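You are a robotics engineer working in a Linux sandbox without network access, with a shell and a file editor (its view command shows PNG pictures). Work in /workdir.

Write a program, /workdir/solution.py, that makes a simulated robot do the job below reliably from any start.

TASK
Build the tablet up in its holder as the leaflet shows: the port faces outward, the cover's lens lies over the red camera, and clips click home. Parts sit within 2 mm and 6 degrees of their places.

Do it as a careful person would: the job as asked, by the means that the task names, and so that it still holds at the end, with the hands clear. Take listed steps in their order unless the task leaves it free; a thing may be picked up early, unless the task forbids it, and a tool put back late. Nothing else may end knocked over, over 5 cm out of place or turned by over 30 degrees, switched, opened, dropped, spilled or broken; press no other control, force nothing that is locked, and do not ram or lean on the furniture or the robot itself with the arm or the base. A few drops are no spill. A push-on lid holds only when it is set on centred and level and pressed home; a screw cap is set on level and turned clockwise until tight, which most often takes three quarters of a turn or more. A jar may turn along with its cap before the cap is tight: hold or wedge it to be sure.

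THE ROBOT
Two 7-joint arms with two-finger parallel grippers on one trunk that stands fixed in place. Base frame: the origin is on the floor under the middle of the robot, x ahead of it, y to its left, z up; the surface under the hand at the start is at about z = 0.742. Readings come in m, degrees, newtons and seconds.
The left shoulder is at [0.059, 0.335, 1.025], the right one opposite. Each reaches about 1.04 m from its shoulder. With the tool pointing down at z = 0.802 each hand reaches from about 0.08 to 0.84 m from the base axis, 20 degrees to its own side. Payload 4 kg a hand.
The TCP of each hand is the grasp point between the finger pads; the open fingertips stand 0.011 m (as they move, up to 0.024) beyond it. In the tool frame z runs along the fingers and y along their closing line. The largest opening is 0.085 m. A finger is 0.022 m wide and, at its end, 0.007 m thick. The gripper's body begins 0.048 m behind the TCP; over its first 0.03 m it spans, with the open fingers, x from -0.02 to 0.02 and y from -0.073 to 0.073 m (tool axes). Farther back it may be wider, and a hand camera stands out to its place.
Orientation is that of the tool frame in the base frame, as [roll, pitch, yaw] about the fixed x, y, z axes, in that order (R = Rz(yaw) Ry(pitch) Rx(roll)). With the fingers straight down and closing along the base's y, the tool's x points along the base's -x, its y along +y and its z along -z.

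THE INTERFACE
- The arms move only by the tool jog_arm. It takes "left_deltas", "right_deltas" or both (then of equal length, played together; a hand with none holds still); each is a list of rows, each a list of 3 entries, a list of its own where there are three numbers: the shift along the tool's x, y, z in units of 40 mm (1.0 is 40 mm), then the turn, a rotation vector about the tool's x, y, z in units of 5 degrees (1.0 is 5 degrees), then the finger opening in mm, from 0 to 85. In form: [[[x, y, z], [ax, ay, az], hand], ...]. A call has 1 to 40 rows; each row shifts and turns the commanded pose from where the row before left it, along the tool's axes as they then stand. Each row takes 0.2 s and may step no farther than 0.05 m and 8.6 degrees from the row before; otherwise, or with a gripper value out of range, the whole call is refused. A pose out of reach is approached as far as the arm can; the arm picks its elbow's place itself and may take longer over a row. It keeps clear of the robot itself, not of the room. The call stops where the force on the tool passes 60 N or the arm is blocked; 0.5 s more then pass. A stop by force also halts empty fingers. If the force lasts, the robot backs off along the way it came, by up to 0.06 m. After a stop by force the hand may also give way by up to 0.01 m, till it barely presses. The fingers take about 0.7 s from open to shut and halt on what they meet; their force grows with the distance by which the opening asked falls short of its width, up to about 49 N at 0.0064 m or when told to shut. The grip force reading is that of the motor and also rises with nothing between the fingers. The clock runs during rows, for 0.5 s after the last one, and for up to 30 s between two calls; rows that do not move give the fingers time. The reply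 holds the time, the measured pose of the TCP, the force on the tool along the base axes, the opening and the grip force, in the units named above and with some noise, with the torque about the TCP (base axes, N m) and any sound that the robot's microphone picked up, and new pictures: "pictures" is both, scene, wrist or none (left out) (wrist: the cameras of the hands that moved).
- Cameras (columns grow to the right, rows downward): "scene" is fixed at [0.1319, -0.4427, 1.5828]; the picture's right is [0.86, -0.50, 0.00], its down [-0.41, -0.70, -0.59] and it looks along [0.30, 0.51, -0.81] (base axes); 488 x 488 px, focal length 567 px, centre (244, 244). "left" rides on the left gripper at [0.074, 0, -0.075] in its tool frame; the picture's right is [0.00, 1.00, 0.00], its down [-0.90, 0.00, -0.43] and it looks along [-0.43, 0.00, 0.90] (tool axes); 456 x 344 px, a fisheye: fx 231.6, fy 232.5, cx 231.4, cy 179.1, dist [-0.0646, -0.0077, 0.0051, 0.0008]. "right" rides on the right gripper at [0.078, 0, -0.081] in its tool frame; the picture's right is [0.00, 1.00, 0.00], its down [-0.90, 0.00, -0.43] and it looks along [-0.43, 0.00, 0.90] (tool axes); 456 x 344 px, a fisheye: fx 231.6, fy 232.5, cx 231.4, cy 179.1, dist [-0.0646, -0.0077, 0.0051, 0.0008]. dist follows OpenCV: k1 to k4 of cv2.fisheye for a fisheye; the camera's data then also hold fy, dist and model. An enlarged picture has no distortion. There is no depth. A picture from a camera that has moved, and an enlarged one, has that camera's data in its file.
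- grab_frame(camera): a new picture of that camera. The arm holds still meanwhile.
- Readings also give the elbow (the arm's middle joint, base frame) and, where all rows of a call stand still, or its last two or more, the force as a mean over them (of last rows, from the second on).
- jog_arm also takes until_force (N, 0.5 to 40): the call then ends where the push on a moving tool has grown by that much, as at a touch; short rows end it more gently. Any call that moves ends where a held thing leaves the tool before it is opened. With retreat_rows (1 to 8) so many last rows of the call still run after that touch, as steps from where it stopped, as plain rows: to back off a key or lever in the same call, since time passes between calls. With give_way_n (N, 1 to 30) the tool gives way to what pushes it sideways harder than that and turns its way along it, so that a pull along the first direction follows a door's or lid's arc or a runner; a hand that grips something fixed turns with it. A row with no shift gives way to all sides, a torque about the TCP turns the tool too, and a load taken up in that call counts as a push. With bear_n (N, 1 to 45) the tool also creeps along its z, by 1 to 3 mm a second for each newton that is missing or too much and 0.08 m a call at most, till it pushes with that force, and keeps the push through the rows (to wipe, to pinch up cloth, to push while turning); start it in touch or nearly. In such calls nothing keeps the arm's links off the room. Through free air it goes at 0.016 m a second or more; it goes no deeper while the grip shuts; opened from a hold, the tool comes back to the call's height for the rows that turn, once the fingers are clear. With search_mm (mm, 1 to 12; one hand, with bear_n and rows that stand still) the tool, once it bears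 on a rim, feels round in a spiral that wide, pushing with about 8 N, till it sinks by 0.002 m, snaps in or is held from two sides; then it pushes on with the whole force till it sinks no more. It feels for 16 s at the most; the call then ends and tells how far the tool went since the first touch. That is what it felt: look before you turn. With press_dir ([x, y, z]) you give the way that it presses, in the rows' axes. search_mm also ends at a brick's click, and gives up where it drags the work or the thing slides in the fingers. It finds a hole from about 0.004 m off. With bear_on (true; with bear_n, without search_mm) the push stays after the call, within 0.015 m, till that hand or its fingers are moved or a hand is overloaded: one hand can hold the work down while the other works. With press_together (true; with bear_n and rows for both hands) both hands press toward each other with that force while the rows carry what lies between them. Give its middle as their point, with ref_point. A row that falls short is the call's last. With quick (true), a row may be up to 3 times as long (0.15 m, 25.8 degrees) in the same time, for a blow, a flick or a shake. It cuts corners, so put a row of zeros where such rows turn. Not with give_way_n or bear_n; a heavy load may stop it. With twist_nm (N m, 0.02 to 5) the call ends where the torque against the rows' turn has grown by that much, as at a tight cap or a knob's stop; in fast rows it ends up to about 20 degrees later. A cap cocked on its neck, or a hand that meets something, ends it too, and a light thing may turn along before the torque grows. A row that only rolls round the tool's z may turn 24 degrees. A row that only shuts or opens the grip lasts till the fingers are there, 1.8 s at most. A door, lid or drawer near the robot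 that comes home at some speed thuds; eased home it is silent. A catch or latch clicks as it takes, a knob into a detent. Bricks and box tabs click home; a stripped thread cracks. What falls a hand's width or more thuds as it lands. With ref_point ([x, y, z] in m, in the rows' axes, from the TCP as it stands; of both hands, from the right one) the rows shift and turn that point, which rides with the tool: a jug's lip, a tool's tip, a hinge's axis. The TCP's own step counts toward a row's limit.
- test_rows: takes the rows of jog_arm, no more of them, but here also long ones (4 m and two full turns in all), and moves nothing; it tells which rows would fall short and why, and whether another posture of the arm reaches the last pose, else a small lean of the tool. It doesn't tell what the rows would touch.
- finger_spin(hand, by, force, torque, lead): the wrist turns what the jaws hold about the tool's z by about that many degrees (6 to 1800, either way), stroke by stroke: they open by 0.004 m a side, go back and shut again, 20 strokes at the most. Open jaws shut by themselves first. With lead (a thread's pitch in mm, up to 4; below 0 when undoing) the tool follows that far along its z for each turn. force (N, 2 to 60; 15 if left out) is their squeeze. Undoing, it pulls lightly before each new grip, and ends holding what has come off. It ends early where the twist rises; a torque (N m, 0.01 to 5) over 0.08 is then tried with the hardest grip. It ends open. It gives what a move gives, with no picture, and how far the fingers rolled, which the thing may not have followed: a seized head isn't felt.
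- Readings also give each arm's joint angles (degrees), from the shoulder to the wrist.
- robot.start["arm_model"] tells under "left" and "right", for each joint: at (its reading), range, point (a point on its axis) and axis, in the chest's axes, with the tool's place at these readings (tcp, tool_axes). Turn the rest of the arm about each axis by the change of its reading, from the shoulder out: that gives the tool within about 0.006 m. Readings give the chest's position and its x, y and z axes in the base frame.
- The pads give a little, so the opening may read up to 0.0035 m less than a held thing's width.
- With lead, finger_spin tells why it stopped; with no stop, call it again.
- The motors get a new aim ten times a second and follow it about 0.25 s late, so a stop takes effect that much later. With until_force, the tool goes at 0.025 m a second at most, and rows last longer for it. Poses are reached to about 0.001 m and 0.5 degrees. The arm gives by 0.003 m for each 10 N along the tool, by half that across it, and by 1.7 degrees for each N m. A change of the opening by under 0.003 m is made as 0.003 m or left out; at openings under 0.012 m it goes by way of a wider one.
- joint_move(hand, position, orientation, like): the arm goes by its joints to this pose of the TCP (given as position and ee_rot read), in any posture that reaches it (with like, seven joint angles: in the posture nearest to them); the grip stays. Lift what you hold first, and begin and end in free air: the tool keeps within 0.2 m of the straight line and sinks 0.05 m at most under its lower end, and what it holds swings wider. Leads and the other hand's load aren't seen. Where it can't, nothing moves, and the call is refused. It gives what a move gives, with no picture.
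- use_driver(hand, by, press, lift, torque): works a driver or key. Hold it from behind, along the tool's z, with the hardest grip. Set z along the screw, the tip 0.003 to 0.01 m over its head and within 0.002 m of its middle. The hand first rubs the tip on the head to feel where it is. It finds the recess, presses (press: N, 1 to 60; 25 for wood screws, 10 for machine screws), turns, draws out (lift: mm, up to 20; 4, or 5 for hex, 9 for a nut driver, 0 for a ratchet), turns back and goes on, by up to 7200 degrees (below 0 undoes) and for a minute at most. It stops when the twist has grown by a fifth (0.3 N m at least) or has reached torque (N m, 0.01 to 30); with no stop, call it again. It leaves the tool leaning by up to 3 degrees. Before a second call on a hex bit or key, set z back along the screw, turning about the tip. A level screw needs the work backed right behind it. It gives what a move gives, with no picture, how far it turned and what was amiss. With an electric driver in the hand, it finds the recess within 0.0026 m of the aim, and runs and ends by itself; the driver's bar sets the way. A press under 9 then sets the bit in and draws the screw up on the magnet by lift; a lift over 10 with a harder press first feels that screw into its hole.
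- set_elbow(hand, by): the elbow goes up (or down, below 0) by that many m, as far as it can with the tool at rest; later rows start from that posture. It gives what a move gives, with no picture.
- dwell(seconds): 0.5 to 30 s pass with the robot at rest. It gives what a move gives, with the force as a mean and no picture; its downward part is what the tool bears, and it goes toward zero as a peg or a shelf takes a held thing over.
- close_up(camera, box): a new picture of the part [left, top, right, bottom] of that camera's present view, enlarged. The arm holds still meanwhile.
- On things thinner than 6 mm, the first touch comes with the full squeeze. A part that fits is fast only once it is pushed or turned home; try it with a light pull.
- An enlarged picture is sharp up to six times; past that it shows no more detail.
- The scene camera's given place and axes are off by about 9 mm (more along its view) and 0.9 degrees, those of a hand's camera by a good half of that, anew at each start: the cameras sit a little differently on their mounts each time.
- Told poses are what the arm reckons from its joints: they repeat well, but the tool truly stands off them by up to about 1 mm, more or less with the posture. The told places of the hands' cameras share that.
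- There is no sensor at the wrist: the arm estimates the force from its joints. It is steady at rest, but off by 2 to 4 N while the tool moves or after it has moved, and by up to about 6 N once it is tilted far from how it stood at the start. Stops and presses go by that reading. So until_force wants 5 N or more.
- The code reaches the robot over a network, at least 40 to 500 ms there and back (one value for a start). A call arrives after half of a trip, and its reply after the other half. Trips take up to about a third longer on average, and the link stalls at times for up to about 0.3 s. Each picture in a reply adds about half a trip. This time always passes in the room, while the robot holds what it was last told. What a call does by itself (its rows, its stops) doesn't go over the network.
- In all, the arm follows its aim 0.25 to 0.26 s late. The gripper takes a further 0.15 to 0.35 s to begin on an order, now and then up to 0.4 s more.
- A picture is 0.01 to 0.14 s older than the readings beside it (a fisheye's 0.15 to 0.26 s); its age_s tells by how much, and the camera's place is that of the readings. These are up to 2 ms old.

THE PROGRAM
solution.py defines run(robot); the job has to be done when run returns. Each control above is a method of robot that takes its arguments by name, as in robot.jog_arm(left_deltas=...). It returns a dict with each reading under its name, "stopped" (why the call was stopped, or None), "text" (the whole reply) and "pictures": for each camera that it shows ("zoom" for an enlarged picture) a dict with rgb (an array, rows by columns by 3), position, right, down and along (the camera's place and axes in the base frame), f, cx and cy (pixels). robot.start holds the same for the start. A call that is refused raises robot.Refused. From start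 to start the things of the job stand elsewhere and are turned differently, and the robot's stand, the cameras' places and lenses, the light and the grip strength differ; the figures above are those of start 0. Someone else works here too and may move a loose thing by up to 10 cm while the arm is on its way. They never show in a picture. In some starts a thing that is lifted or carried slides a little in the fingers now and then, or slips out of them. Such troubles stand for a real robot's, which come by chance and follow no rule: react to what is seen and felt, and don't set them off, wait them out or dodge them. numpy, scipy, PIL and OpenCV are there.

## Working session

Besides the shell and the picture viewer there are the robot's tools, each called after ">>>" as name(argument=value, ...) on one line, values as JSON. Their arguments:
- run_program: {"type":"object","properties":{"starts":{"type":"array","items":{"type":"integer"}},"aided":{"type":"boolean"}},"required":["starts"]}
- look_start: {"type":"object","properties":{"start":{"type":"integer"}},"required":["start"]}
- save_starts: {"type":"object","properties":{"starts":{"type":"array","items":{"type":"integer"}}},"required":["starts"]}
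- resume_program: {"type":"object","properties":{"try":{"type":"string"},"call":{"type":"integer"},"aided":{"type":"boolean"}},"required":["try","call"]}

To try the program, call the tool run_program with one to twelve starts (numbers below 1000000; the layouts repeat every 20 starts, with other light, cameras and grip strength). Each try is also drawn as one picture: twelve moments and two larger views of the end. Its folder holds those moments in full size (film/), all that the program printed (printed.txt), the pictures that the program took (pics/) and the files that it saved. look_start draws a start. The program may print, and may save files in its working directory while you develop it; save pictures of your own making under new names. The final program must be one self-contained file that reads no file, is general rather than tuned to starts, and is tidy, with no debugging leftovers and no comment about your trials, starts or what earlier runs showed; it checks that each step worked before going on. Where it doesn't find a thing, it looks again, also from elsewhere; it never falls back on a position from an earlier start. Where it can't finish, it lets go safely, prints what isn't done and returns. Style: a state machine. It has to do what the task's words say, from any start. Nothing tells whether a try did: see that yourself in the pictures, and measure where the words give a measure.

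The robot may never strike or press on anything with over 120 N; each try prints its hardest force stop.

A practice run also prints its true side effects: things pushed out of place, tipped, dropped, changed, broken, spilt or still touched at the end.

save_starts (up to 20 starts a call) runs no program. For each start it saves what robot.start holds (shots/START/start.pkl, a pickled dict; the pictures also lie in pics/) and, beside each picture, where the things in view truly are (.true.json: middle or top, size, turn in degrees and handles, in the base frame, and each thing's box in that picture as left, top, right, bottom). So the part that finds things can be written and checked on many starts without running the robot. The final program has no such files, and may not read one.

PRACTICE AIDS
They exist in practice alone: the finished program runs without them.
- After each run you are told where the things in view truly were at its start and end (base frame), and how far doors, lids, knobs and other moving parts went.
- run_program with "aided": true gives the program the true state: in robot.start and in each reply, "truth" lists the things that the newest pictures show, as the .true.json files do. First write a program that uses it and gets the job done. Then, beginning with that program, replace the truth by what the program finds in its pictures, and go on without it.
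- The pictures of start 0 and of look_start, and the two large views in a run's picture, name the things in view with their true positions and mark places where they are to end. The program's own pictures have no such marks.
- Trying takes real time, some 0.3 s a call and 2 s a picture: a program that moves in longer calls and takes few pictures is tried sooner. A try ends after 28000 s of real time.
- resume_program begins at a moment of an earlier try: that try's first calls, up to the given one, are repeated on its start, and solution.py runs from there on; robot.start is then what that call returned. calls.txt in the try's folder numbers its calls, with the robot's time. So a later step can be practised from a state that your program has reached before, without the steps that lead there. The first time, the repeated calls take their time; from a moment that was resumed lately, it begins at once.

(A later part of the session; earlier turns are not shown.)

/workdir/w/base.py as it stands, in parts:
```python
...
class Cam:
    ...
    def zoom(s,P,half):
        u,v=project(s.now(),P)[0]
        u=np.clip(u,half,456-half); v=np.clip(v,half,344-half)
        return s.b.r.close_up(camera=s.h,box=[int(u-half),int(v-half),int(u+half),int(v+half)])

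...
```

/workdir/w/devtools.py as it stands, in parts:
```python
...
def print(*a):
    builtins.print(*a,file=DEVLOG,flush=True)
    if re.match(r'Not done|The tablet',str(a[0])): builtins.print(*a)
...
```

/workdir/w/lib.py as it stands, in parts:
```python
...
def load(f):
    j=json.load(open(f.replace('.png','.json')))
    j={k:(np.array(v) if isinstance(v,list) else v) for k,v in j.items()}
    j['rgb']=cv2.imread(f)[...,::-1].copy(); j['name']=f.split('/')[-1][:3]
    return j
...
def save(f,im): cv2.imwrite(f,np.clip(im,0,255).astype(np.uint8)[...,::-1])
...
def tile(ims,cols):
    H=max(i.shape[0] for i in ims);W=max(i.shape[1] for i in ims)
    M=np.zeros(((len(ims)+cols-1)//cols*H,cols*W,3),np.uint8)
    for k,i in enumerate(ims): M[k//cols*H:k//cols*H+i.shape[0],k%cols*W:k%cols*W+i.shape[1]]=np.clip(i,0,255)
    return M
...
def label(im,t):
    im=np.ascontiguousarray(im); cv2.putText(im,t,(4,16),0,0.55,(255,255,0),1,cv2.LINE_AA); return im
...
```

View /workdir/runs/057_start406/film.png

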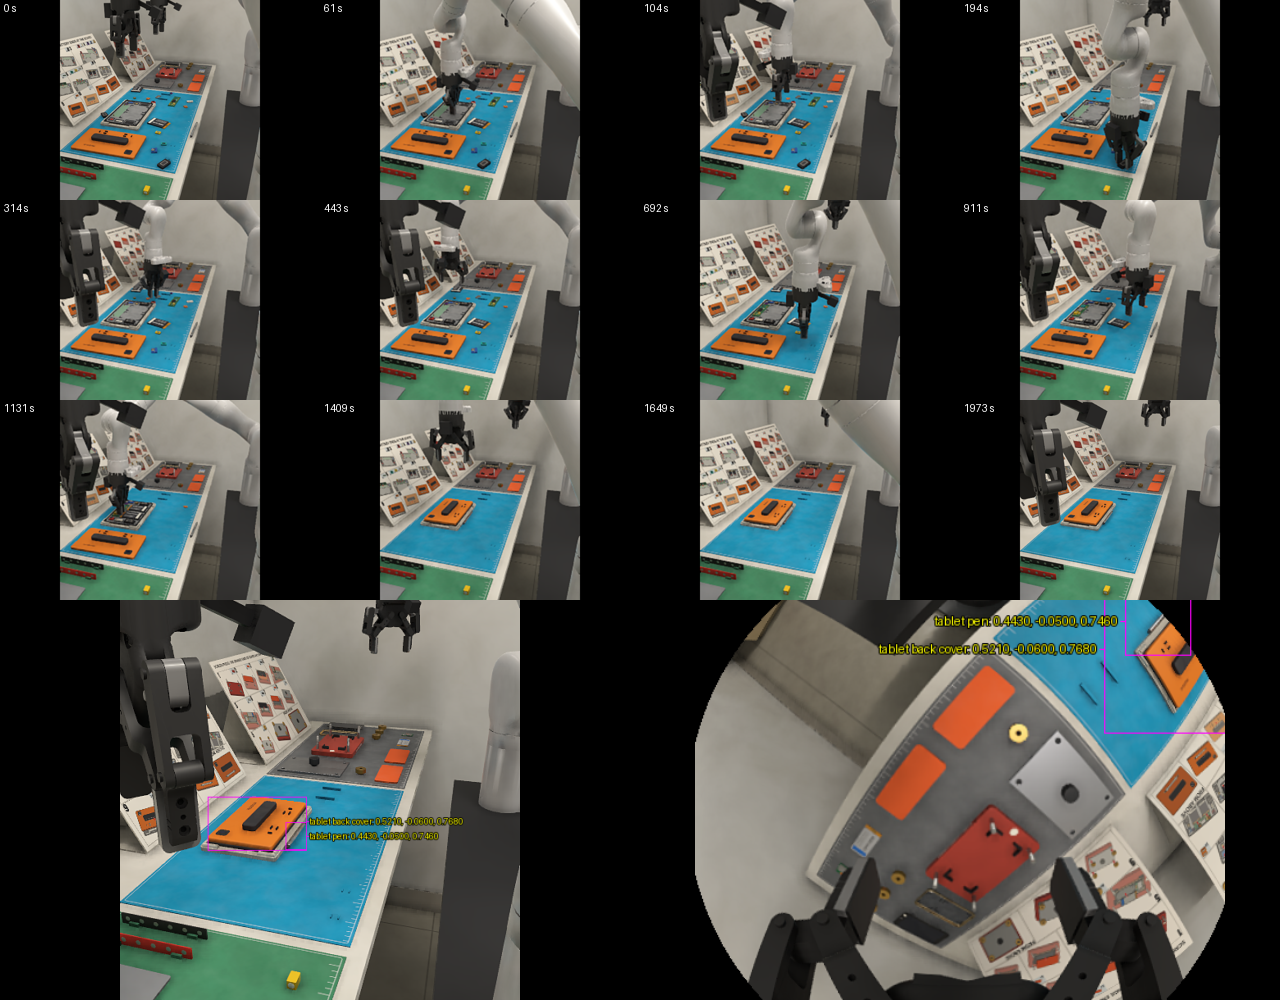

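```bash
cd /workdir/w && cat > pv.py <<'EOF'
# pv.py RUN cols size call...  : zoom pictures by call number
from lib import *
import sys
d=glob.glob(f'/workdir/runs/{sys.argv[1]}*')[0]
calls=[int(l.split()[0]) for l in open(d+'/calls.txt') if 'close_up' in l]; files=sorted(glob.glob(d+'/pics/*zoom.png'),key=lambda f:int(f.split('/')[-1].split('_')[0]))
print(len(calls),len(files)); off=len(calls)-len(files); M=dict(zip(calls[off:],files)); print(calls[off:][:5])
sz=int(sys.argv[3]); want=[c for a in sys.argv[4:] for c in range(int(a.split('-')[0]),int(a.split('-')[-1])+1) if c in M]
save('/workdir/w/a.png',tile([label(cv2.resize(np.clip(load(M[c])['rgb']*1.2,0,255).astype(np.uint8),(sz,sz),interpolation=cv2.INTER_AREA),str(c)) for c in want],int(sys.argv[2])))
EOF
python3 pv.py 057_start406 4 330 518-600; ls ../runs/057_start406/pics | wc -l;  ls ../runs/057_start406/pics | head -8
```

```text
175 175
[4, 6, 8, 10, 12]
356
000_left.json
000_left.png
000_right.json
000_right.png
000_scene.json
000_scene.png
006_zoom.json
006_zoom.png
```

View /workdir/w/a.png

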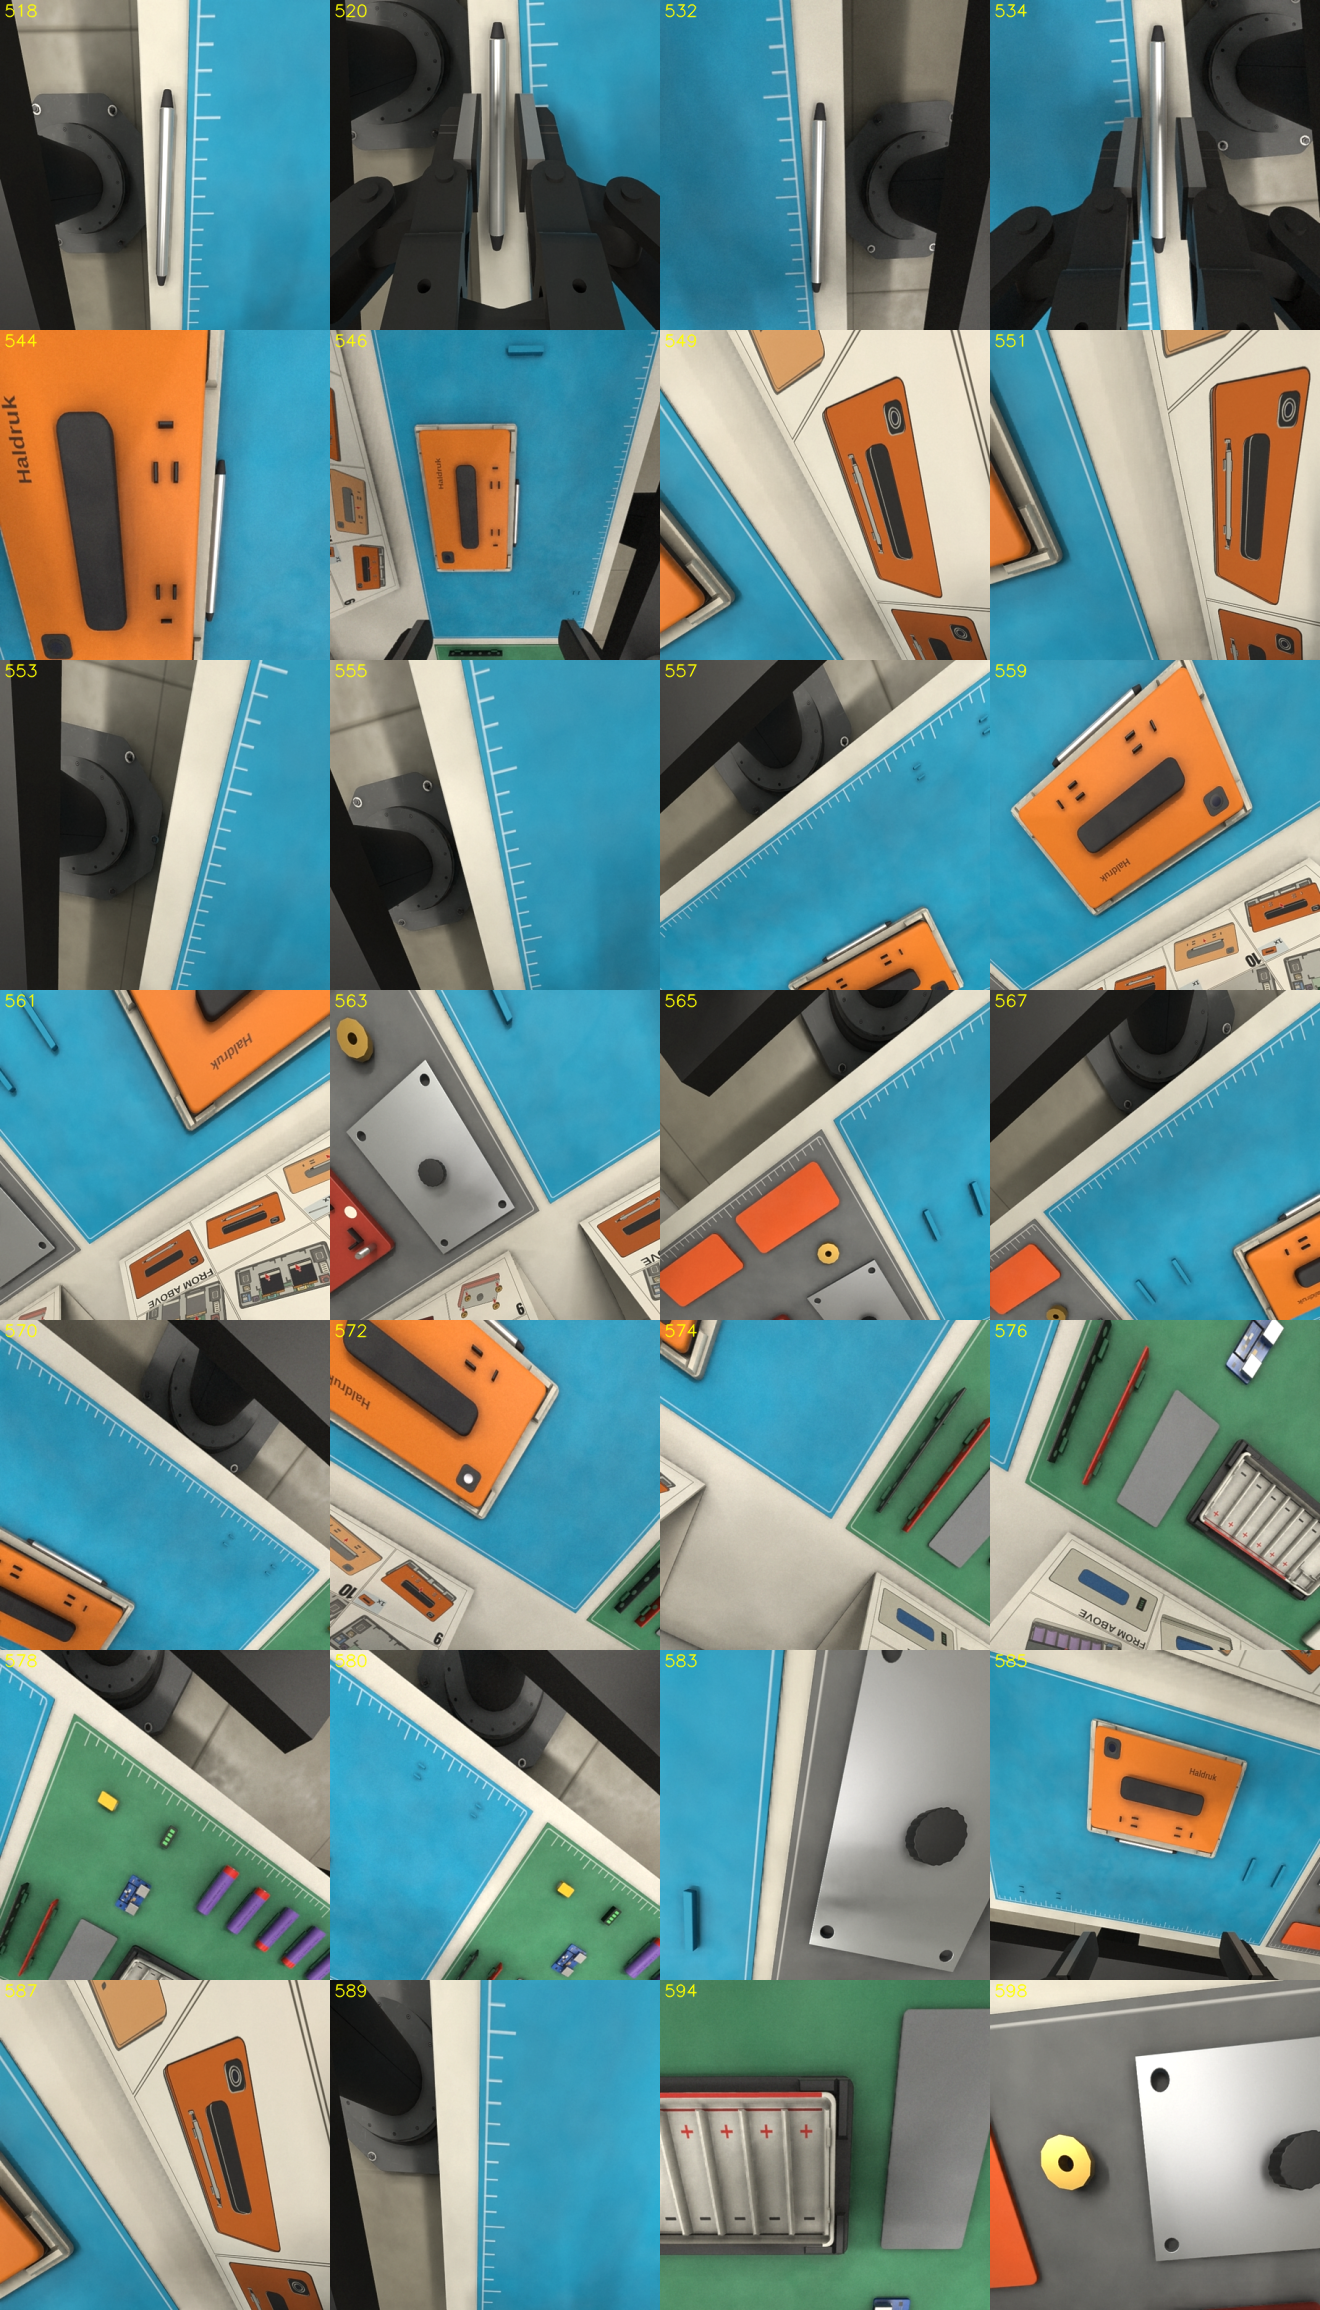

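```bash
cd /workdir && ls && ls w | head -100 && wc -l src/* solution.py && cmp solution.py w/final_057.py && echo same
```

```text
pics
runs
shots
solution.py
src
start0
w
a.png
a1.png
b.png
base.py
c.png
c.sh
cal0.pkl
cal0.py
cal0r.pkl
cal1.py
cal18.pkl
cal2.py
cal3.py
cal4.py
cals.pkl
col.py
dev.py
devtools.py
dims.py
dropdata.py
drops.py
e1.py
e2.py
e3.py
e4.py
e40.py
e41.py
e42.py
e43.py
e44.py
e45.py
e46.py
e47.py
e48.py
e49.py
e5.py
e50.py
e51.py
e52.py
e53.py
e54.py
e55.py
e56.py
e57.py
e6.py
ed.py
emb.py
exp.py
faults.py
final_057.py
hist.py
lib.py
m0.png
m12.png
m16.png
m4.png
m8.png
mk.sh
mkresume.py
mont.py
new.txt
o1.py
o1.txt
o2.py
o2.txt
o3.py
old.txt
p.sh
pv.py
resume.py
rolltest.py
s.sh
sh.py
sol_dev.py
src_020
src_bak028
src_bak034
src_bak038
src_bak043
src_bak045
src_bak056
src_old
stop.py
sv.py
t1.py
t10.py
t11.py
t12.py
t13.py
t14.py
t15.py
t16.py
t17.py
t18.py
t19.py
t2.py
t20.py
t21.py
t3.py
t30.py
   200 src/a_geometry.py
   177 src/b_models.py
   300 src/c_vision.py
   243 src/d_arm.py
   103 src/e_setup.py
   148 src/f_grips.py
   735 src/g_job.py
  1906 solution.py
  3812 total
same
```

```bash
cd /workdir && cat src/g_job.py
```

```text
# ------------------------------------------------------------------- the job

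SURVEY_TILES = [[(365, 100), (615, 100), (615, 300), (365, 300)],
                [(340, 30), (590, 70), (640, 230), (590, 400), (340, 400), (340, 220)]]
HOVER = 26.0              # over a grip, for the last look
PEEP = 40.0               # so much of the tablet stays in view while the cover is lined up
HARDEST_PUSH = 51.0       # N
GIVE = 0.3                # of the arm, mm for each N
SLACK = 2.0               # a dragging finger goes so far before the part follows
SWINGS = [(60, -30), (25, -25)]      # the hand's pitches that roll a part from its back to its side, and on
CREDIT = {0: 2.0, 1: 0.75, 2: 1.0}   # by the rolls that a lie needs: plain blocks match more easily
MAX_FAILED_GRIPS = 2      # at one place; then the part is moved
MAX_SETBACKS = 14         # for each part
MAX_SURVEYS = 3           # for each part


class State(Enum):
    SET_UP = auto()
    CHOOSE = auto()
    SURVEY = auto()
    FIND = auto()
    RUMMAGE = auto()
    APPROACH = auto()
    PICK = auto()
    CARRY = auto()
    SEAT = auto()
    SET_ASIDE = auto()
    ROLL = auto()
    NUDGE = auto()
    SHOVE = auto()
    CHECK = auto()
    PRESS = auto()
    INSPECT = auto()
    RECOVER = auto()
    RELOCATE = auto()
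    FINISH = auto()
    DONE = auto()


class Job:
    """The state machine: each state is the method of that name, which returns the next state."""

    def __init__(self, robot):
        self.arms = [Arm(robot, 'left'), Arm(robot, 'right')]
        self.bench, self.mat, self.views, self.known_leads = None, None, [], {}
        self.done, self.built = [], assembly([])
        self.shaken, self.inspections = [], 0      # `shaken` are parts that have left their places again
        self.begin(PARTS[0])

    def begin(self, part):
        self.part = part                        # or a stand-in for it
        self.lies = [part, *stand_ins(part)]
        self.at, self.picture = None, None      # where the part was last seen, and in what
        self.lost_at = None                     # where it slipped out of the fingers
        self.grip, self.held = None, None       # `held` is the part's frame in the hand's
        self.leads, self.glances, self.failed_grips, self.slides = [], [], [], []
        self.blanks = []                        # places that looked like the part but proved to be empty
        self.setbacks, self.surveys, self.detours, self.freeings = 0, 0, 0, 0
        self.aim_off = np.zeros(2)              # makes up for a near miss, along the base's axes
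        self.sunk, self.pressed, self.cramped, self.tablet_lost = False, False, False, False
        self.listen()

    def step(self, state):
        return getattr(self, state.name.lower())()

    def after_setback(self, state, reason):
        print(f'{self.part.name}, {state.name.lower()}: {reason}')
        self.setbacks += 1
        self.cramped = isinstance(reason, Shortfall)
        if state is State.FINISH:
            return State.DONE
        if self.setbacks > MAX_SETBACKS + 2:
            return State.FINISH
        return State.RECOVER if self.mat else State.SET_UP

    # What the states share.

    @property
    def mat_level(self):
        return self.arm.tablet[2, 3] - FLOOR_RISE

    @property
    def scene(self):
        return [(self.built, self.arm.tablet)]

    @property
    def clicked(self):
        return any(arm.clicked for arm in self.arms)

    def listen(self):
        """Forgets the clicks that were heard so far."""
        for arm in self.arms:
            arm.clicked = False

    def use(self, arm):
        """Gets the other arm out of the way."""
        for other in self.arms:
            if other is not arm:
                other.park()
        self.arm = arm
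        return arm

    def arm_nearest(self, at):
        return min(self.arms, key=lambda arm: apart(at, pose(*arm.shoulder)))

    def middle(self, at):
        model = self.part.model
        return apply(at, (0, 0, (model.box.bottom + model.face) / 2))

    def resting(self, at):
        """That frame, level and let down on to the mat, the table or the tablet."""
        under = highest(self.scene, apply(at, self.part.model.footprint(0, 4)))
        return pose(*at[:2, 3], np.median(np.maximum(under, self.mat_level - self.mat.dip(at[:3, 3]))), yaw_of(at))

    def best_grip(self, at, arms):
        def cost(grip):
            points, lowness = grip.footprint()
            clutter = self.bench.clutter(points, lowness) if self.part.lowest < 0 else 0
            retry = sum(5 * failed.covers(points) * lowness.mean() - min(grip.bite, 3) for failed in self.failed_grips)
            return (grip.cost + 6 * clutter + retry + 0.2 * (grip.arm is not self.arm)
                    + 3 * self.detours * (not grip.direct))

        grips = possible_grips(self.part, at, arms, self.built, self.mat, bool(self.failed_grips))
        return min(grips, key=cost, default=None)

    def on_tablet(self, at):
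        return highest(self.scene, at[None, :3, 3])[0] > self.mat_level

    def ruled_out(self, at):
        """Whether what looks like the part there is its twin or a print, or has proved to be nothing."""
        tablet, original = self.arm.tablet, self.lies[0].model
        taken = [part for part in (PARTS if self.part.rolls else self.done) if part.model is original]
        return (any(apart(at, tablet @ part.slot) < (9 if self.part.rolls else 5) for part in taken)
                or at[0, 3] > tablet[0, 3] + LEAFLET_FOOT
                or any(apart(at, blank) < 4 + original.radius / 3 for blank in self.blanks))

    def matches(self, views, finer=1.0):
        """Places in these pictures that look like the part, the likeliest first; the tablet's own edges don't count."""
        model, slot, found = self.part.model, self.arm.tablet @ self.part.slot, []
        for picture, middle, half in views:
            for score, at in scan(picture, model, middle, half, count=15, finer=finer):
                if apart(at, slot) > 9:
                    score *= unexplained(picture, model, at, self.scene)[model.points[:, 2] > 0].mean()
                if score > 0.07 and not self.ruled_out(at):
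                    found.append((score, at))
        return [at for _, at in sorted(found, key=lambda f: -f[0])]

    def gather_leads(self, views):
        """The distinct matches in these pictures; the tablet counts once the part has been lost."""
        leads, lost = [], self.at is not None or self.surveys > 0
        margin = self.part.model.radius / 2
        for at in self.matches([(picture, middle, half + margin) for picture, middle, half in views]):
            if all(apart(at, other) > 8 for other in leads) and (lost or not self.on_tablet(at)):
                leads.append(at)
        return [self.resting(at) for at in leads]

    def examine(self, lead, yaw, leniency=0.0):
        """Looks down on a place; tells whether the part is there, and notes just where."""
        model, arm = self.part.model, self.arm
        half, middle = model.radius + 16, self.middle(lead)
        view = arm.overlook(middle, max(165, 2.1 * half), yaw)
        if view is None:
            return False
        arm.travel(view, CRUISE, opening=85)
        self.picture = picture = arm.look(middle, half)
        self.bench.note(picture, middle, half)
        levels = [along_ray(picture, lead, rise)[:3, 3] for rise in ((0, 6) if model.radius > 30 else (0,))]
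        guesses = self.matches([(picture, level, half) for level in levels], finer=1.5)
        return any(self.confirm(picture, guess, leniency) for guess in guesses[:2])

    def confirm(self, picture, guess, leniency):
        """Tells whether a match in the picture is the part; the poorer the match, the better its edges have to fit."""
        part, model = self.part, self.part.model
        score, at = pinpoint(picture, model, guess, (-3, 0, 3) if model.radius > 30 else (0,))
        rivals = (CREDIT[lie.rolls] * scan(picture, lie.model, at[:3, 3], model.radius + 4, finer=1.5)[0][0]
                  for lie in self.lies if lie is not part)
        plain = len(model.solids) == 1
        if score < (0.22 if plain else 0.14) or self.ruled_out(at):
            return False
        if CREDIT[part.rolls] * score < max(rivals, default=0):
            return False
        sure = score > (0.55 if plain else 0.22)
        seen, support = fit_freely([picture], model, at, self.scene)
        if support < (part.proof - leniency if sure else 0.72):
            if plain and not sure and highest(self.scene, apply(at, model.footprint(4, 4))).max() < self.mat_level:
                return False
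            seen, support = fit_perched(picture, model, at, self.scene, self.mat_level)
            if support < (0.65 if score > 0.55 else 0.8):
                return False
        at_home = sure and apart(seen, self.arm.tablet @ part.slot) < 6
        if not at_home and novelty(picture, model, seen, self.scene) < (0.3 if plain else 0.14):
            self.blanks.append(at)
            return False
        if model is SHIELD and is_hollow(picture, model, seen):
            self.part = self.lies[1]
        self.at = seen
        self.failed_grips = [grip for grip in self.failed_grips if apart(grip.source, seen) < 15]
        return True

    def follow(self, lead):
        """Examines a lead with the arm that would take the part from there."""
        grip = self.best_grip(lead, self.arms)
        arm = self.use(grip.arm if grip else self.arm_nearest(lead))
        return self.examine(lead, yaw_of(grip.hand) if grip else 45 * arm.sign, leniency=0.04 * self.surveys)

    def glance_at(self, at):
        """Takes a wide view round a place."""
        middle, half = at[:3, 3], 110 + self.part.model.radius
        view = self.arm.overlook(middle, 300, yaw_of(self.arm.at))
        if view is not None:
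            self.arm.travel(view, CRUISE)
            self.glances.append((self.arm.look(middle, half), middle, half))

    def sight_lying(self, close):
        """How the part lies; unless a close picture confirms it, the one from above is added for height and tilt."""
        model, above = self.part.model, self.picture
        if model.radius < 30:
            at, support = fit_freely([close], model, self.at, self.scene)
            alike = unit(above.eye - at[:3, 3]) @ unit(close.eye - at[:3, 3]) > np.cos(np.radians(18))
            if alike or support > 0.8 and apart(at, self.at) < 1.2 and self.mat.is_even(apply(at, model.corners)):
                return at, support
        return fit_freely([above, close], model, self.at, self.scene)

    def tablet_in(self, picture, others):
        """The tablet's frame as that picture has it, so that the camera's errors cancel."""
        at, support = fit([picture], self.built, self.arm.tablet, (1, 1, 0.1, 0.05, 0.05, 0.2), others)
        self.tablet_lost = support < 0.3
        return self.arm.tablet if self.tablet_lost else at

    def socket_in(self, picture, tablet, others):
        """The part's place in that picture; one on a loose host goes by the host."""
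        host = next((part for part in self.done if part.model is self.part.host), None)
        if host is not None:
            rest = assembly([part for part in self.done if part is not host])
            at, support = fit([picture], host.model, tablet @ host.slot, (0.8, 0.8, 0.1, 0.05, 0.05, 0.4),
                              [(rest, tablet), *others])
            if support > 0.5:
                tablet = at @ inverse(host.slot)
        return tablet @ self.part.slot

    def follow_tablet(self, seen, share):
        """Moves both arms' notion of the tablet by that share towards where it was seen."""
        shift = inverse(self.arm.tablet) @ seen
        for arm in self.arms:
            arm.tablet = arm.tablet @ pose(*(share * shift[:2, 3]), 0, share * yaw_of(shift))

    def in_place(self, part, at, tablet):
        error = inverse(tablet @ part.slot) @ at
        return apart(error, pose()) < 1.6 and (part.model is MOTOR or abs(wrap(yaw_of(error), part.model.period)) < 4.5)

    def seated(self):
        """Whether the last look from above showed the part in its place."""
        if self.part.rolls or apart(self.at, self.arm.tablet @ self.part.slot) > 5:
            return False
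        tablet = self.tablet_in(self.picture, [(self.part.model, self.at)])
        self.follow_tablet(tablet, 0.4)
        return self.in_place(self.part, self.at, tablet)

    def carry_height(self):
        """The height of the TCP that takes the held part just over everything, and higher off the mat."""
        tablet = self.arm.tablet
        clear = max(self.mat_level + COVER.height + 8, tablet[2, 3] + self.built.height + 8)
        if abs(self.arm.at[1, 3] - tablet[1, 3]) > 330:
            clear += 25
        lowest = apply(self.arm.at @ self.held, self.part.model.corners)[:, 2].min()
        return self.arm.at[2, 3] + clear - lowest

    def lookout(self, hand):
        """That pose over the held part's place; the cover is held aside, so that the camera sees the tablet past it."""
        aside = pose(*(PEEP * hand[:2, 0])) @ hand
        return aside if self.part.model is COVER and self.arm.reaches(aside) else hand

    def still_held(self):
        if not self.arm.holds(self.grip.width):
            raise Setback('it slipped out of the fingers')

    def let_go(self, height=0.0):
        """Opens the fingers, with the TCP at least that high, and lifts them off."""
        arm = self.arm
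        if arm.at[2, 3] < height - 0.3:
            arm.move(lifted(arm.aim, height - arm.aim[2, 3]))
        self.at, self.held = arm.at @ self.held, None
        arm.move(lifted(arm.aim, arm.at[2, 3] - arm.aim[2, 3]), opening=release(self.grip.width), rest=4)
        arm.rise(arm.at[2, 3] + 30, 10)

    def accept(self):
        self.done.append(self.part)
        self.built = assembly(self.done)
        return State.CHOOSE

    def touch(self, point, yaw, leeway=7.0):
        """Lets shut fingers, square to yaw, down on to a point; gives how far above it they rest, or None."""
        for arm in sorted(self.arms, key=lambda a: a is not self.arm):
            poses = [pose(*point[:2], point[2] + tip_depth(0), yaw + turn) for turn in range(0, 360, 90)]
            top = min(filter(arm.reaches, poses), key=lambda at: abs(arm.wind(at) - arm.wind(arm.at)), default=None)
            if top is not None:
                self.use(arm).travel(lifted(top, leeway), top[2, 3] + leeway + 18, opening=0)
                felt = arm.feel(lifted(top, -6))
                return None if felt is None else felt - top[2, 3]
        raise Setback('no arm reaches it')

    def crowding(self, points, level):
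        """How much there is at these points that rises over that level."""
        return np.mean(highest(self.scene, points) > level + 0.5) + self.bench.clutter(points)

    def open_ground(self, step, hindrance=lambda way: 0):
< truncated lines 310-458 >
...       error = felt + shorter + grip.room - hand[2, 3]
            on_ground = apply(arm.at, pads(arm.width, arm.width))[:, 2].min() < self.mat_level + 0.8
            if error < (1.8 if on_ground else 1.2):
                hand, source = lifted(hand, error), lifted(source, error)
            elif error - grip.room < grip.bite - 0.5:
                hand = lifted(hand, max(0.0, error - grip.room + 0.3))
            else:
                raise Setback('a finger met something beside it')
        if self.part.thin and grip.room < 0.5:
            arm.move(lifted(hand, -1.5))
        else:
            arm.sink(hand)
        arm.move(opening=grip.width - (2 if self.part.thin else 5), rest=5)
        self.held = inverse(arm.at) @ source
        if not arm.holds(grip.width):
            self.failed_grips += [grip] * (MAX_FAILED_GRIPS if arm.squeeze < 6 and self.on_tablet(source) else 0)
            self.let_go()
            raise Setback('the fingers did not close on it')
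        arm.rise(self.carry_height(), 8)
        self.still_held()
        self.failed_grips.pop()
        self.pressed, self.blanks, self.lost_at = False, [], None
        self.listen()
        self.bench.vacate(self.part.model, source)
        return State.CARRY if grip.direct else State.SET_ASIDE

    def carry(self):
        arm = self.arm
        arm.travel(self.lookout(arm.tablet @ lifted(self.part.slot, 12) @ inverse(self.held)), self.carry_height())
        self.still_held()
        return State.SEAT

    def sight_held(self):
        """Measures how the part lies in the fingers, and gives its place from the same picture."""
        arm, model = self.arm, self.part.model
        picture = arm.look(self.middle(arm.at @ self.held), model.radius + 22)
        expected = picture.hand @ self.held
        at, support = fit([picture], model, expected, (1.5, 1.5, model.radius / 60, 0.7, 0.7, 2), self.scene)
        if support < 0.65:
            shift = pinpoint(picture, model, levelled(expected))[1] @ inverse(levelled(expected))
            slid, better = fit_freely([picture], model, shift @ expected, self.scene)
            if better > support + 0.15:
                at, support = slid, better
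        if support < self.part.proof - 0.2:
            raise Setback('it does not lie right in the fingers')
        self.held = inverse(picture.hand) @ at
        return self.socket_in(picture, self.tablet_in(picture, [(model, at)]), [(model, at)])

    def seat(self):
        """Lines the part up with its place and lowers it till it rests, or till the fingers do."""
        arm, part = self.arm, self.part
        for attempt in range(3):
            goal = pose(*self.aim_off) @ self.sight_held() @ inverse(self.held)
            clear, near = (clearance_needed(part, self.built, self.held, self.grip.width, margin) + 0.5
                           for margin in (0.3, 2.0))
            rests = max(clear, part.clip)
            if rests > max(part.drop, part.clip) + 2.5 or not arm.reaches(goal):
                raise Setback('it cannot be set in as it is held')
            arm.move(lifted(goal, 9), lifted(goal, max(rests + 3, 7.5 * (part.model is BOARD))), step=3, rest=1)
            arm.trim()
            lowest = lifted(goal, clear if clear > part.clip + 1.5 else -6)
            if arm.feel(lowest) is None and arm.holds(self.grip.width):
                arm.sink(lifted(lowest, 0.3))
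            self.still_held()
            gap = arm.at[2, 3] - goal[2, 3]
            on_fingers = abs(gap - near) < 1 and near < part.clip + 2.8 and part.clip
            if self.clicked or on_fingers or gap < rests + (0.9 if attempt < 2 else 4):
                self.sunk = self.clicked or gap < 1.1 and not part.clip
                self.let_go(0.0 if self.clicked else goal[2, 3] + (near if on_fingers else clear))
                return State.CHECK
            above = lifted(goal, max(9, gap + 4))
            arm.move(above, self.lookout(above), rest=3)
        raise Setback('it did not come to rest in its place')

    def set_aside(self):
        """Puts the part down on bare mat, where it can be taken anew or be rolled over."""
        arm, part, tablet = self.arm, self.part, self.arm.tablet
        part_at, area = arm.at @ self.held, part.model.footprint(28 if part.rolls else 14, 4)
        lowest = apply(part_at, part.model.corners)[:, 2].min()
        turns = [90 * arm.sign - yaw_of(arm.at)] if part.rolls else range(0, 360, 45)
        moves = [pose(x, y, self.mat_level, turn) @ pose(*-part_at[:2, 3], -lowest)
                 for x in np.arange(310, tablet[0, 3] + 1, 15) for y in range(-240, 241, 15) for turn in turns]

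        def cost(move):
            return (self.bench.clutter(apply(move @ part_at, area)) + abs(wrap(yaw_of(move))) / 30000
                    + apart(move @ part_at, pose(tablet[0, 3] - 140, tablet[1, 3] / 2)) / 4000)

        def handy(move):
            if part.rolls:
                return all(arm.reaches(pitched(levelled(move @ arm.at), pitch)) for pitch in SWINGS[0])
            grips = possible_grips(part, self.resting(move @ part_at), self.arms, self.built, self.mat)
            return any(grip.direct for grip in grips)

        moves = [move for move in sorted(moves, key=cost) if arm.reaches(move @ arm.at)]
        goal = next(filter(handy, moves[:24]), moves[0]) @ arm.at
        arm.travel(lifted(goal, 8), self.carry_height())
        self.still_held()
        arm.feel(lifted(goal, -8))
        self.let_go()
        return State.ROLL if part.rolls else self.seek_at(self.at)

    def roll(self):
        """Brings a tumbled part back on to its feet: the hand takes it leaning one way and swings to the other."""
        arm, width, height = self.arm, self.grip.width, self.part.top
        spot = pose(*self.at[:2, 3], self.mat_level, yaw_of(arm.at))
        across = np.ptp(apply(inverse(spot) @ self.at, self.part.model.corners)[:, 0])
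        inset = 7.5 if self.lies[0].model is MOTOR else 9      # the pads have to reach the middle of a disc
        for start, end in SWINGS[-self.part.rolls:]:
            edge = spot @ pose(-across / 2)
            hand = on_corners(edge @ pose(inset, 0, 0.6), start, width)
            down = pose(*(spot[:3, 0] * (across + height) / 2)) @ pitched(edge, end - start) @ inverse(edge) @ hand
            arm.travel(lifted(hand, height + 12), 0, opening=width + SPREAD)
            arm.move(hand, step=4, rest=1)
            arm.move(opening=width - 5, rest=5)
            if not arm.holds(width):
                raise Setback('the fingers did not close on it')
            arm.move(lifted(hand, 20), lifted(down, 20), lifted(down, FINGER_HALF - inset), step=5, rest=2)
            arm.move(opening=width + SPREAD, rest=4)
            arm.rise(arm.at[2, 3] + across + 12, 10)
            across, height = height, across
        return self.seek_at(spot)

    def nudge(self):
        """Slides a part that cannot be gripped by its top: into its place, or into the open."""
        part, start = self.part, levelled(self.at)
        error = inverse(start) @ self.arm.tablet @ part.slot
        turn = wrap(yaw_of(error), part.model.period)
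        if apart(error, pose()) < 6 and abs(turn) < 10 and self.detours % 3 < 2 and not part.rolls:
            goal = start @ pose(*error[:2, 3] * (1 + SLACK / (apart(error, pose()) + 0.1)), 0, turn)
        else:
            _, goal = self.open_ground(30)
        proud, arm = self.touch(apply(self.at, (0, 0, part.top)), yaw_of(start), leeway=16), self.arm
        if proud is None or proud < -0.75 * part.top or headroom(self.scene, arm.at, pads(0, 0)) > -0.8:
            self.blanks.append(self.at)
            self.failed_grips = []
            raise Setback('it is not felt where it was seen')
        arm.move(goal @ inverse(start) @ arm.aim, step=1.5, rest=3, bear_n=8)
        arm.rise(arm.at[2, 3] + 30, 10)
        self.bench.vacate(part.model, start)
        return self.seek_at(goal)

    def shove(self):
        """Pushes a part that cannot be gripped into the open, from a side where the shut fingers find room."""
        start, fingerprint = levelled(self.at), lattice(*[np.linspace(-12, 12, 13)] * 2).reshape(-1, 3)
        corners = apply(self.at, self.part.model.corners)

        def stands(way):
            """Spots behind the part, each with its cost and with how far the part's near end rises over it."""
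            rear = corners[(corners @ way).argmin()]
            behind = (start[:3, 3] - rear) @ way + FINGER_HALF + 2
            heading = pose(*start[:2, 3], self.mat_level, np.degrees(np.arctan2(way[1], way[0])))
            for aside in (0, -7, 7):
                spot = heading @ pose(-behind, aside)
                rise = max(0.0, headroom(self.scene, spot, fingerprint))
                reach = rear[2] + self.part.rim - spot[2, 3] - rise
                clutter = 0.2 if rise else self.bench.clutter(apply(spot, fingerprint))
                yield 3 * clutter + 4 * (reach < 2.5 and rise > 0), lifted(spot, rise), reach

        way, goal = self.open_ground(90, lambda way: min(stand[0] for stand in stands(way)))
        _, spot, reach = min(stands(way), key=lambda stand: stand[0])
        proud, arm = self.touch(spot[:3, 3], yaw_of(spot), leeway=24), self.arm
        if proud is not None and proud > max(0.8, reach - 1.5):
            raise Setback('the fingers found no room beside it')
        low = lifted(arm.aim, arm.at[2, 3] - arm.aim[2, 3] + 0.8)
        arm.move(low)
        arm.move(pose(*(way * (apart(goal, start) + 4))) @ low, step=4, until_force=8)
        arm.move(pose(*(-3 * way)) @ arm.aim)
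        arm.rise(arm.at[2, 3] + 30, 10)
        self.bench.vacate(self.part.model, start)
        return self.seek_at(goal)

    def check(self):
        """Looks from above whether the part lies in its place; if not, it is taken again."""
        if not self.examine(self.arm.tablet @ self.part.slot, yaw_of(self.arm.at), leniency=0.15):
            raise Setback('it is not seen in its place')
        if not self.seated():
            miss = self.at[:2, 3] - (self.arm.tablet @ self.part.slot)[:2, 3]
            self.aim_off = (self.aim_off - miss) / 2 * (np.linalg.norm(miss) < 4)
            raise Setback('it lies off its place')
        return self.accept() if self.sunk else State.PRESS

    def press(self):
        """Feels with shut fingers that the part lies flat; a clip is pushed till it clicks."""
        part = self.part
        top, yaw = apply(self.arm.tablet @ part.slot, (0, 0, part.top)), yaw_of(self.arm.tablet)
        self.pressed = True
        proud, arm = self.touch(top, yaw), self.arm
        home = part.clip / 2 if part.clip else 0.8
        if proud is not None and (part.clip or proud > home) and proud < part.clip + 3:
            for force in (15, 30, 45) if part.clip else (10,):
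                if not self.clicked:
                    arm.move(rest=6, bear_n=force)
            if part.clip and not self.clicked:
                arm.move(lifted(arm.aim, -HARDEST_PUSH * GIVE), step=0.6, rest=3)
            if not self.clicked:
                proud = self.touch(top, yaw)
        arm.rise(arm.at[2, 3] + 35)
        if proud is None or proud < -1.5:
            self.blanks.append(self.at)
            raise Setback('it is not felt in its place')
        needs_click = part.model in (COVER, PEN)      # these hardly sink, so their height does not tell
        if not self.clicked and (needs_click or proud > home or part.clip and proud < -0.9):
            raise Setback('it did not go home')
        return self.accept()

    def inspect(self):
        """Before the cover hides them, sees that all parts are still in their places."""
        self.inspections += 1
        arm = self.use(self.arm_nearest(self.arm.tablet))
        pictures = {}
        for x in (-70, 0, 70):
            middle = apply(arm.tablet, (x, 0, 0))
            arm.travel(arm.overlook(middle, 190, 45 * arm.sign), CRUISE, opening=85)
            picture = arm.look(middle, 85)
            pictures[x] = picture, self.tablet_in(picture, [])
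        self.shaken = []
        for part in self.done:
            picture, tablet = pictures[min(pictures, key=lambda x: abs(x - part.place[0]))]
            rest = assembly([other for other in self.done if other is not part])
            at, support = fit([picture], part.model, tablet @ part.slot, (1.5, 1.5, 0.1, 1, 1, 3), [(rest, tablet)])
            if support < 0.4 or not self.in_place(part, at, tablet):
                print(f'{part.name}: no longer seen in its place')
                self.shaken.append(part)
        self.done = [part for part in self.done if part not in self.shaken]
        self.built = assembly(self.done)
        self.begin(next(part for part in PARTS if part not in self.done))
        return State.CHOOSE

    def recover(self):
        """Gets the hand free and empty, and takes up the trail of the part again."""
        arm = self.arm
        if self.held is not None and not arm.holds(self.grip.width):
            self.at = self.lost_at = arm.at @ self.held
            self.held = None
        arm.rise(CRUISE - 30 if self.held is None else self.carry_height(), 8)
        if self.cramped:
            arm.park(unwind=True)
        if self.held is not None:
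            return State.SET_ASIDE
        if self.at is not None:
            self.leads.insert(0, self.resting(self.at))
        if self.setbacks > MAX_SETBACKS:
            return State.FINISH
        return State.RELOCATE if self.tablet_lost or self.setbacks % 3 == 0 else State.FIND

    def relocate(self):
        """Sees whether the tablet itself has moved."""
        self.tablet_lost = False
        arm = self.use(self.arm_nearest(self.arm.tablet))
        middle = arm.tablet[:3, 3]
        arm.travel(arm.overlook(middle, 330, 45 * arm.sign), CRUISE, opening=85)
        picture = arm.look(middle, 220)
        _, rough = Plan(picture, arm.tablet, 220, 0.5).search(self.built, range(-30, 31, 2))[0]
        at, support = fit([picture], self.built, rough, (3, 3, 0.1, 0.05, 0.05, 2), reaches=WIDE)
        if support > 0.45 and (apart(at, arm.tablet) > 1.5 or abs(yaw_of(inverse(arm.tablet) @ at)) > 1):
            self.follow_tablet(at, 1.0)
        return State.FIND

    def finish(self):
        """Lets down whatever is still held and takes the hands away."""
        arm = self.arm
        if self.held is not None:
            arm.feel(lifted(arm.aim, self.mat_level - 8 - (arm.at @ self.held)[2, 3]))
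            self.let_go()
        for arm in self.arms:
            arm.park()
        return State.DONE


def run(robot):
    job, state = Job(robot), State.SET_UP
    while state is not State.DONE:
        try:
            state = job.step(state)
        except (Setback, robot.Refused) as reason:
            state = job.after_setback(state, reason)
    missing = [part.name for part in PARTS if part not in job.done]
    print('Not done: ' + ', '.join(missing) if missing else 'The tablet is built.')
```

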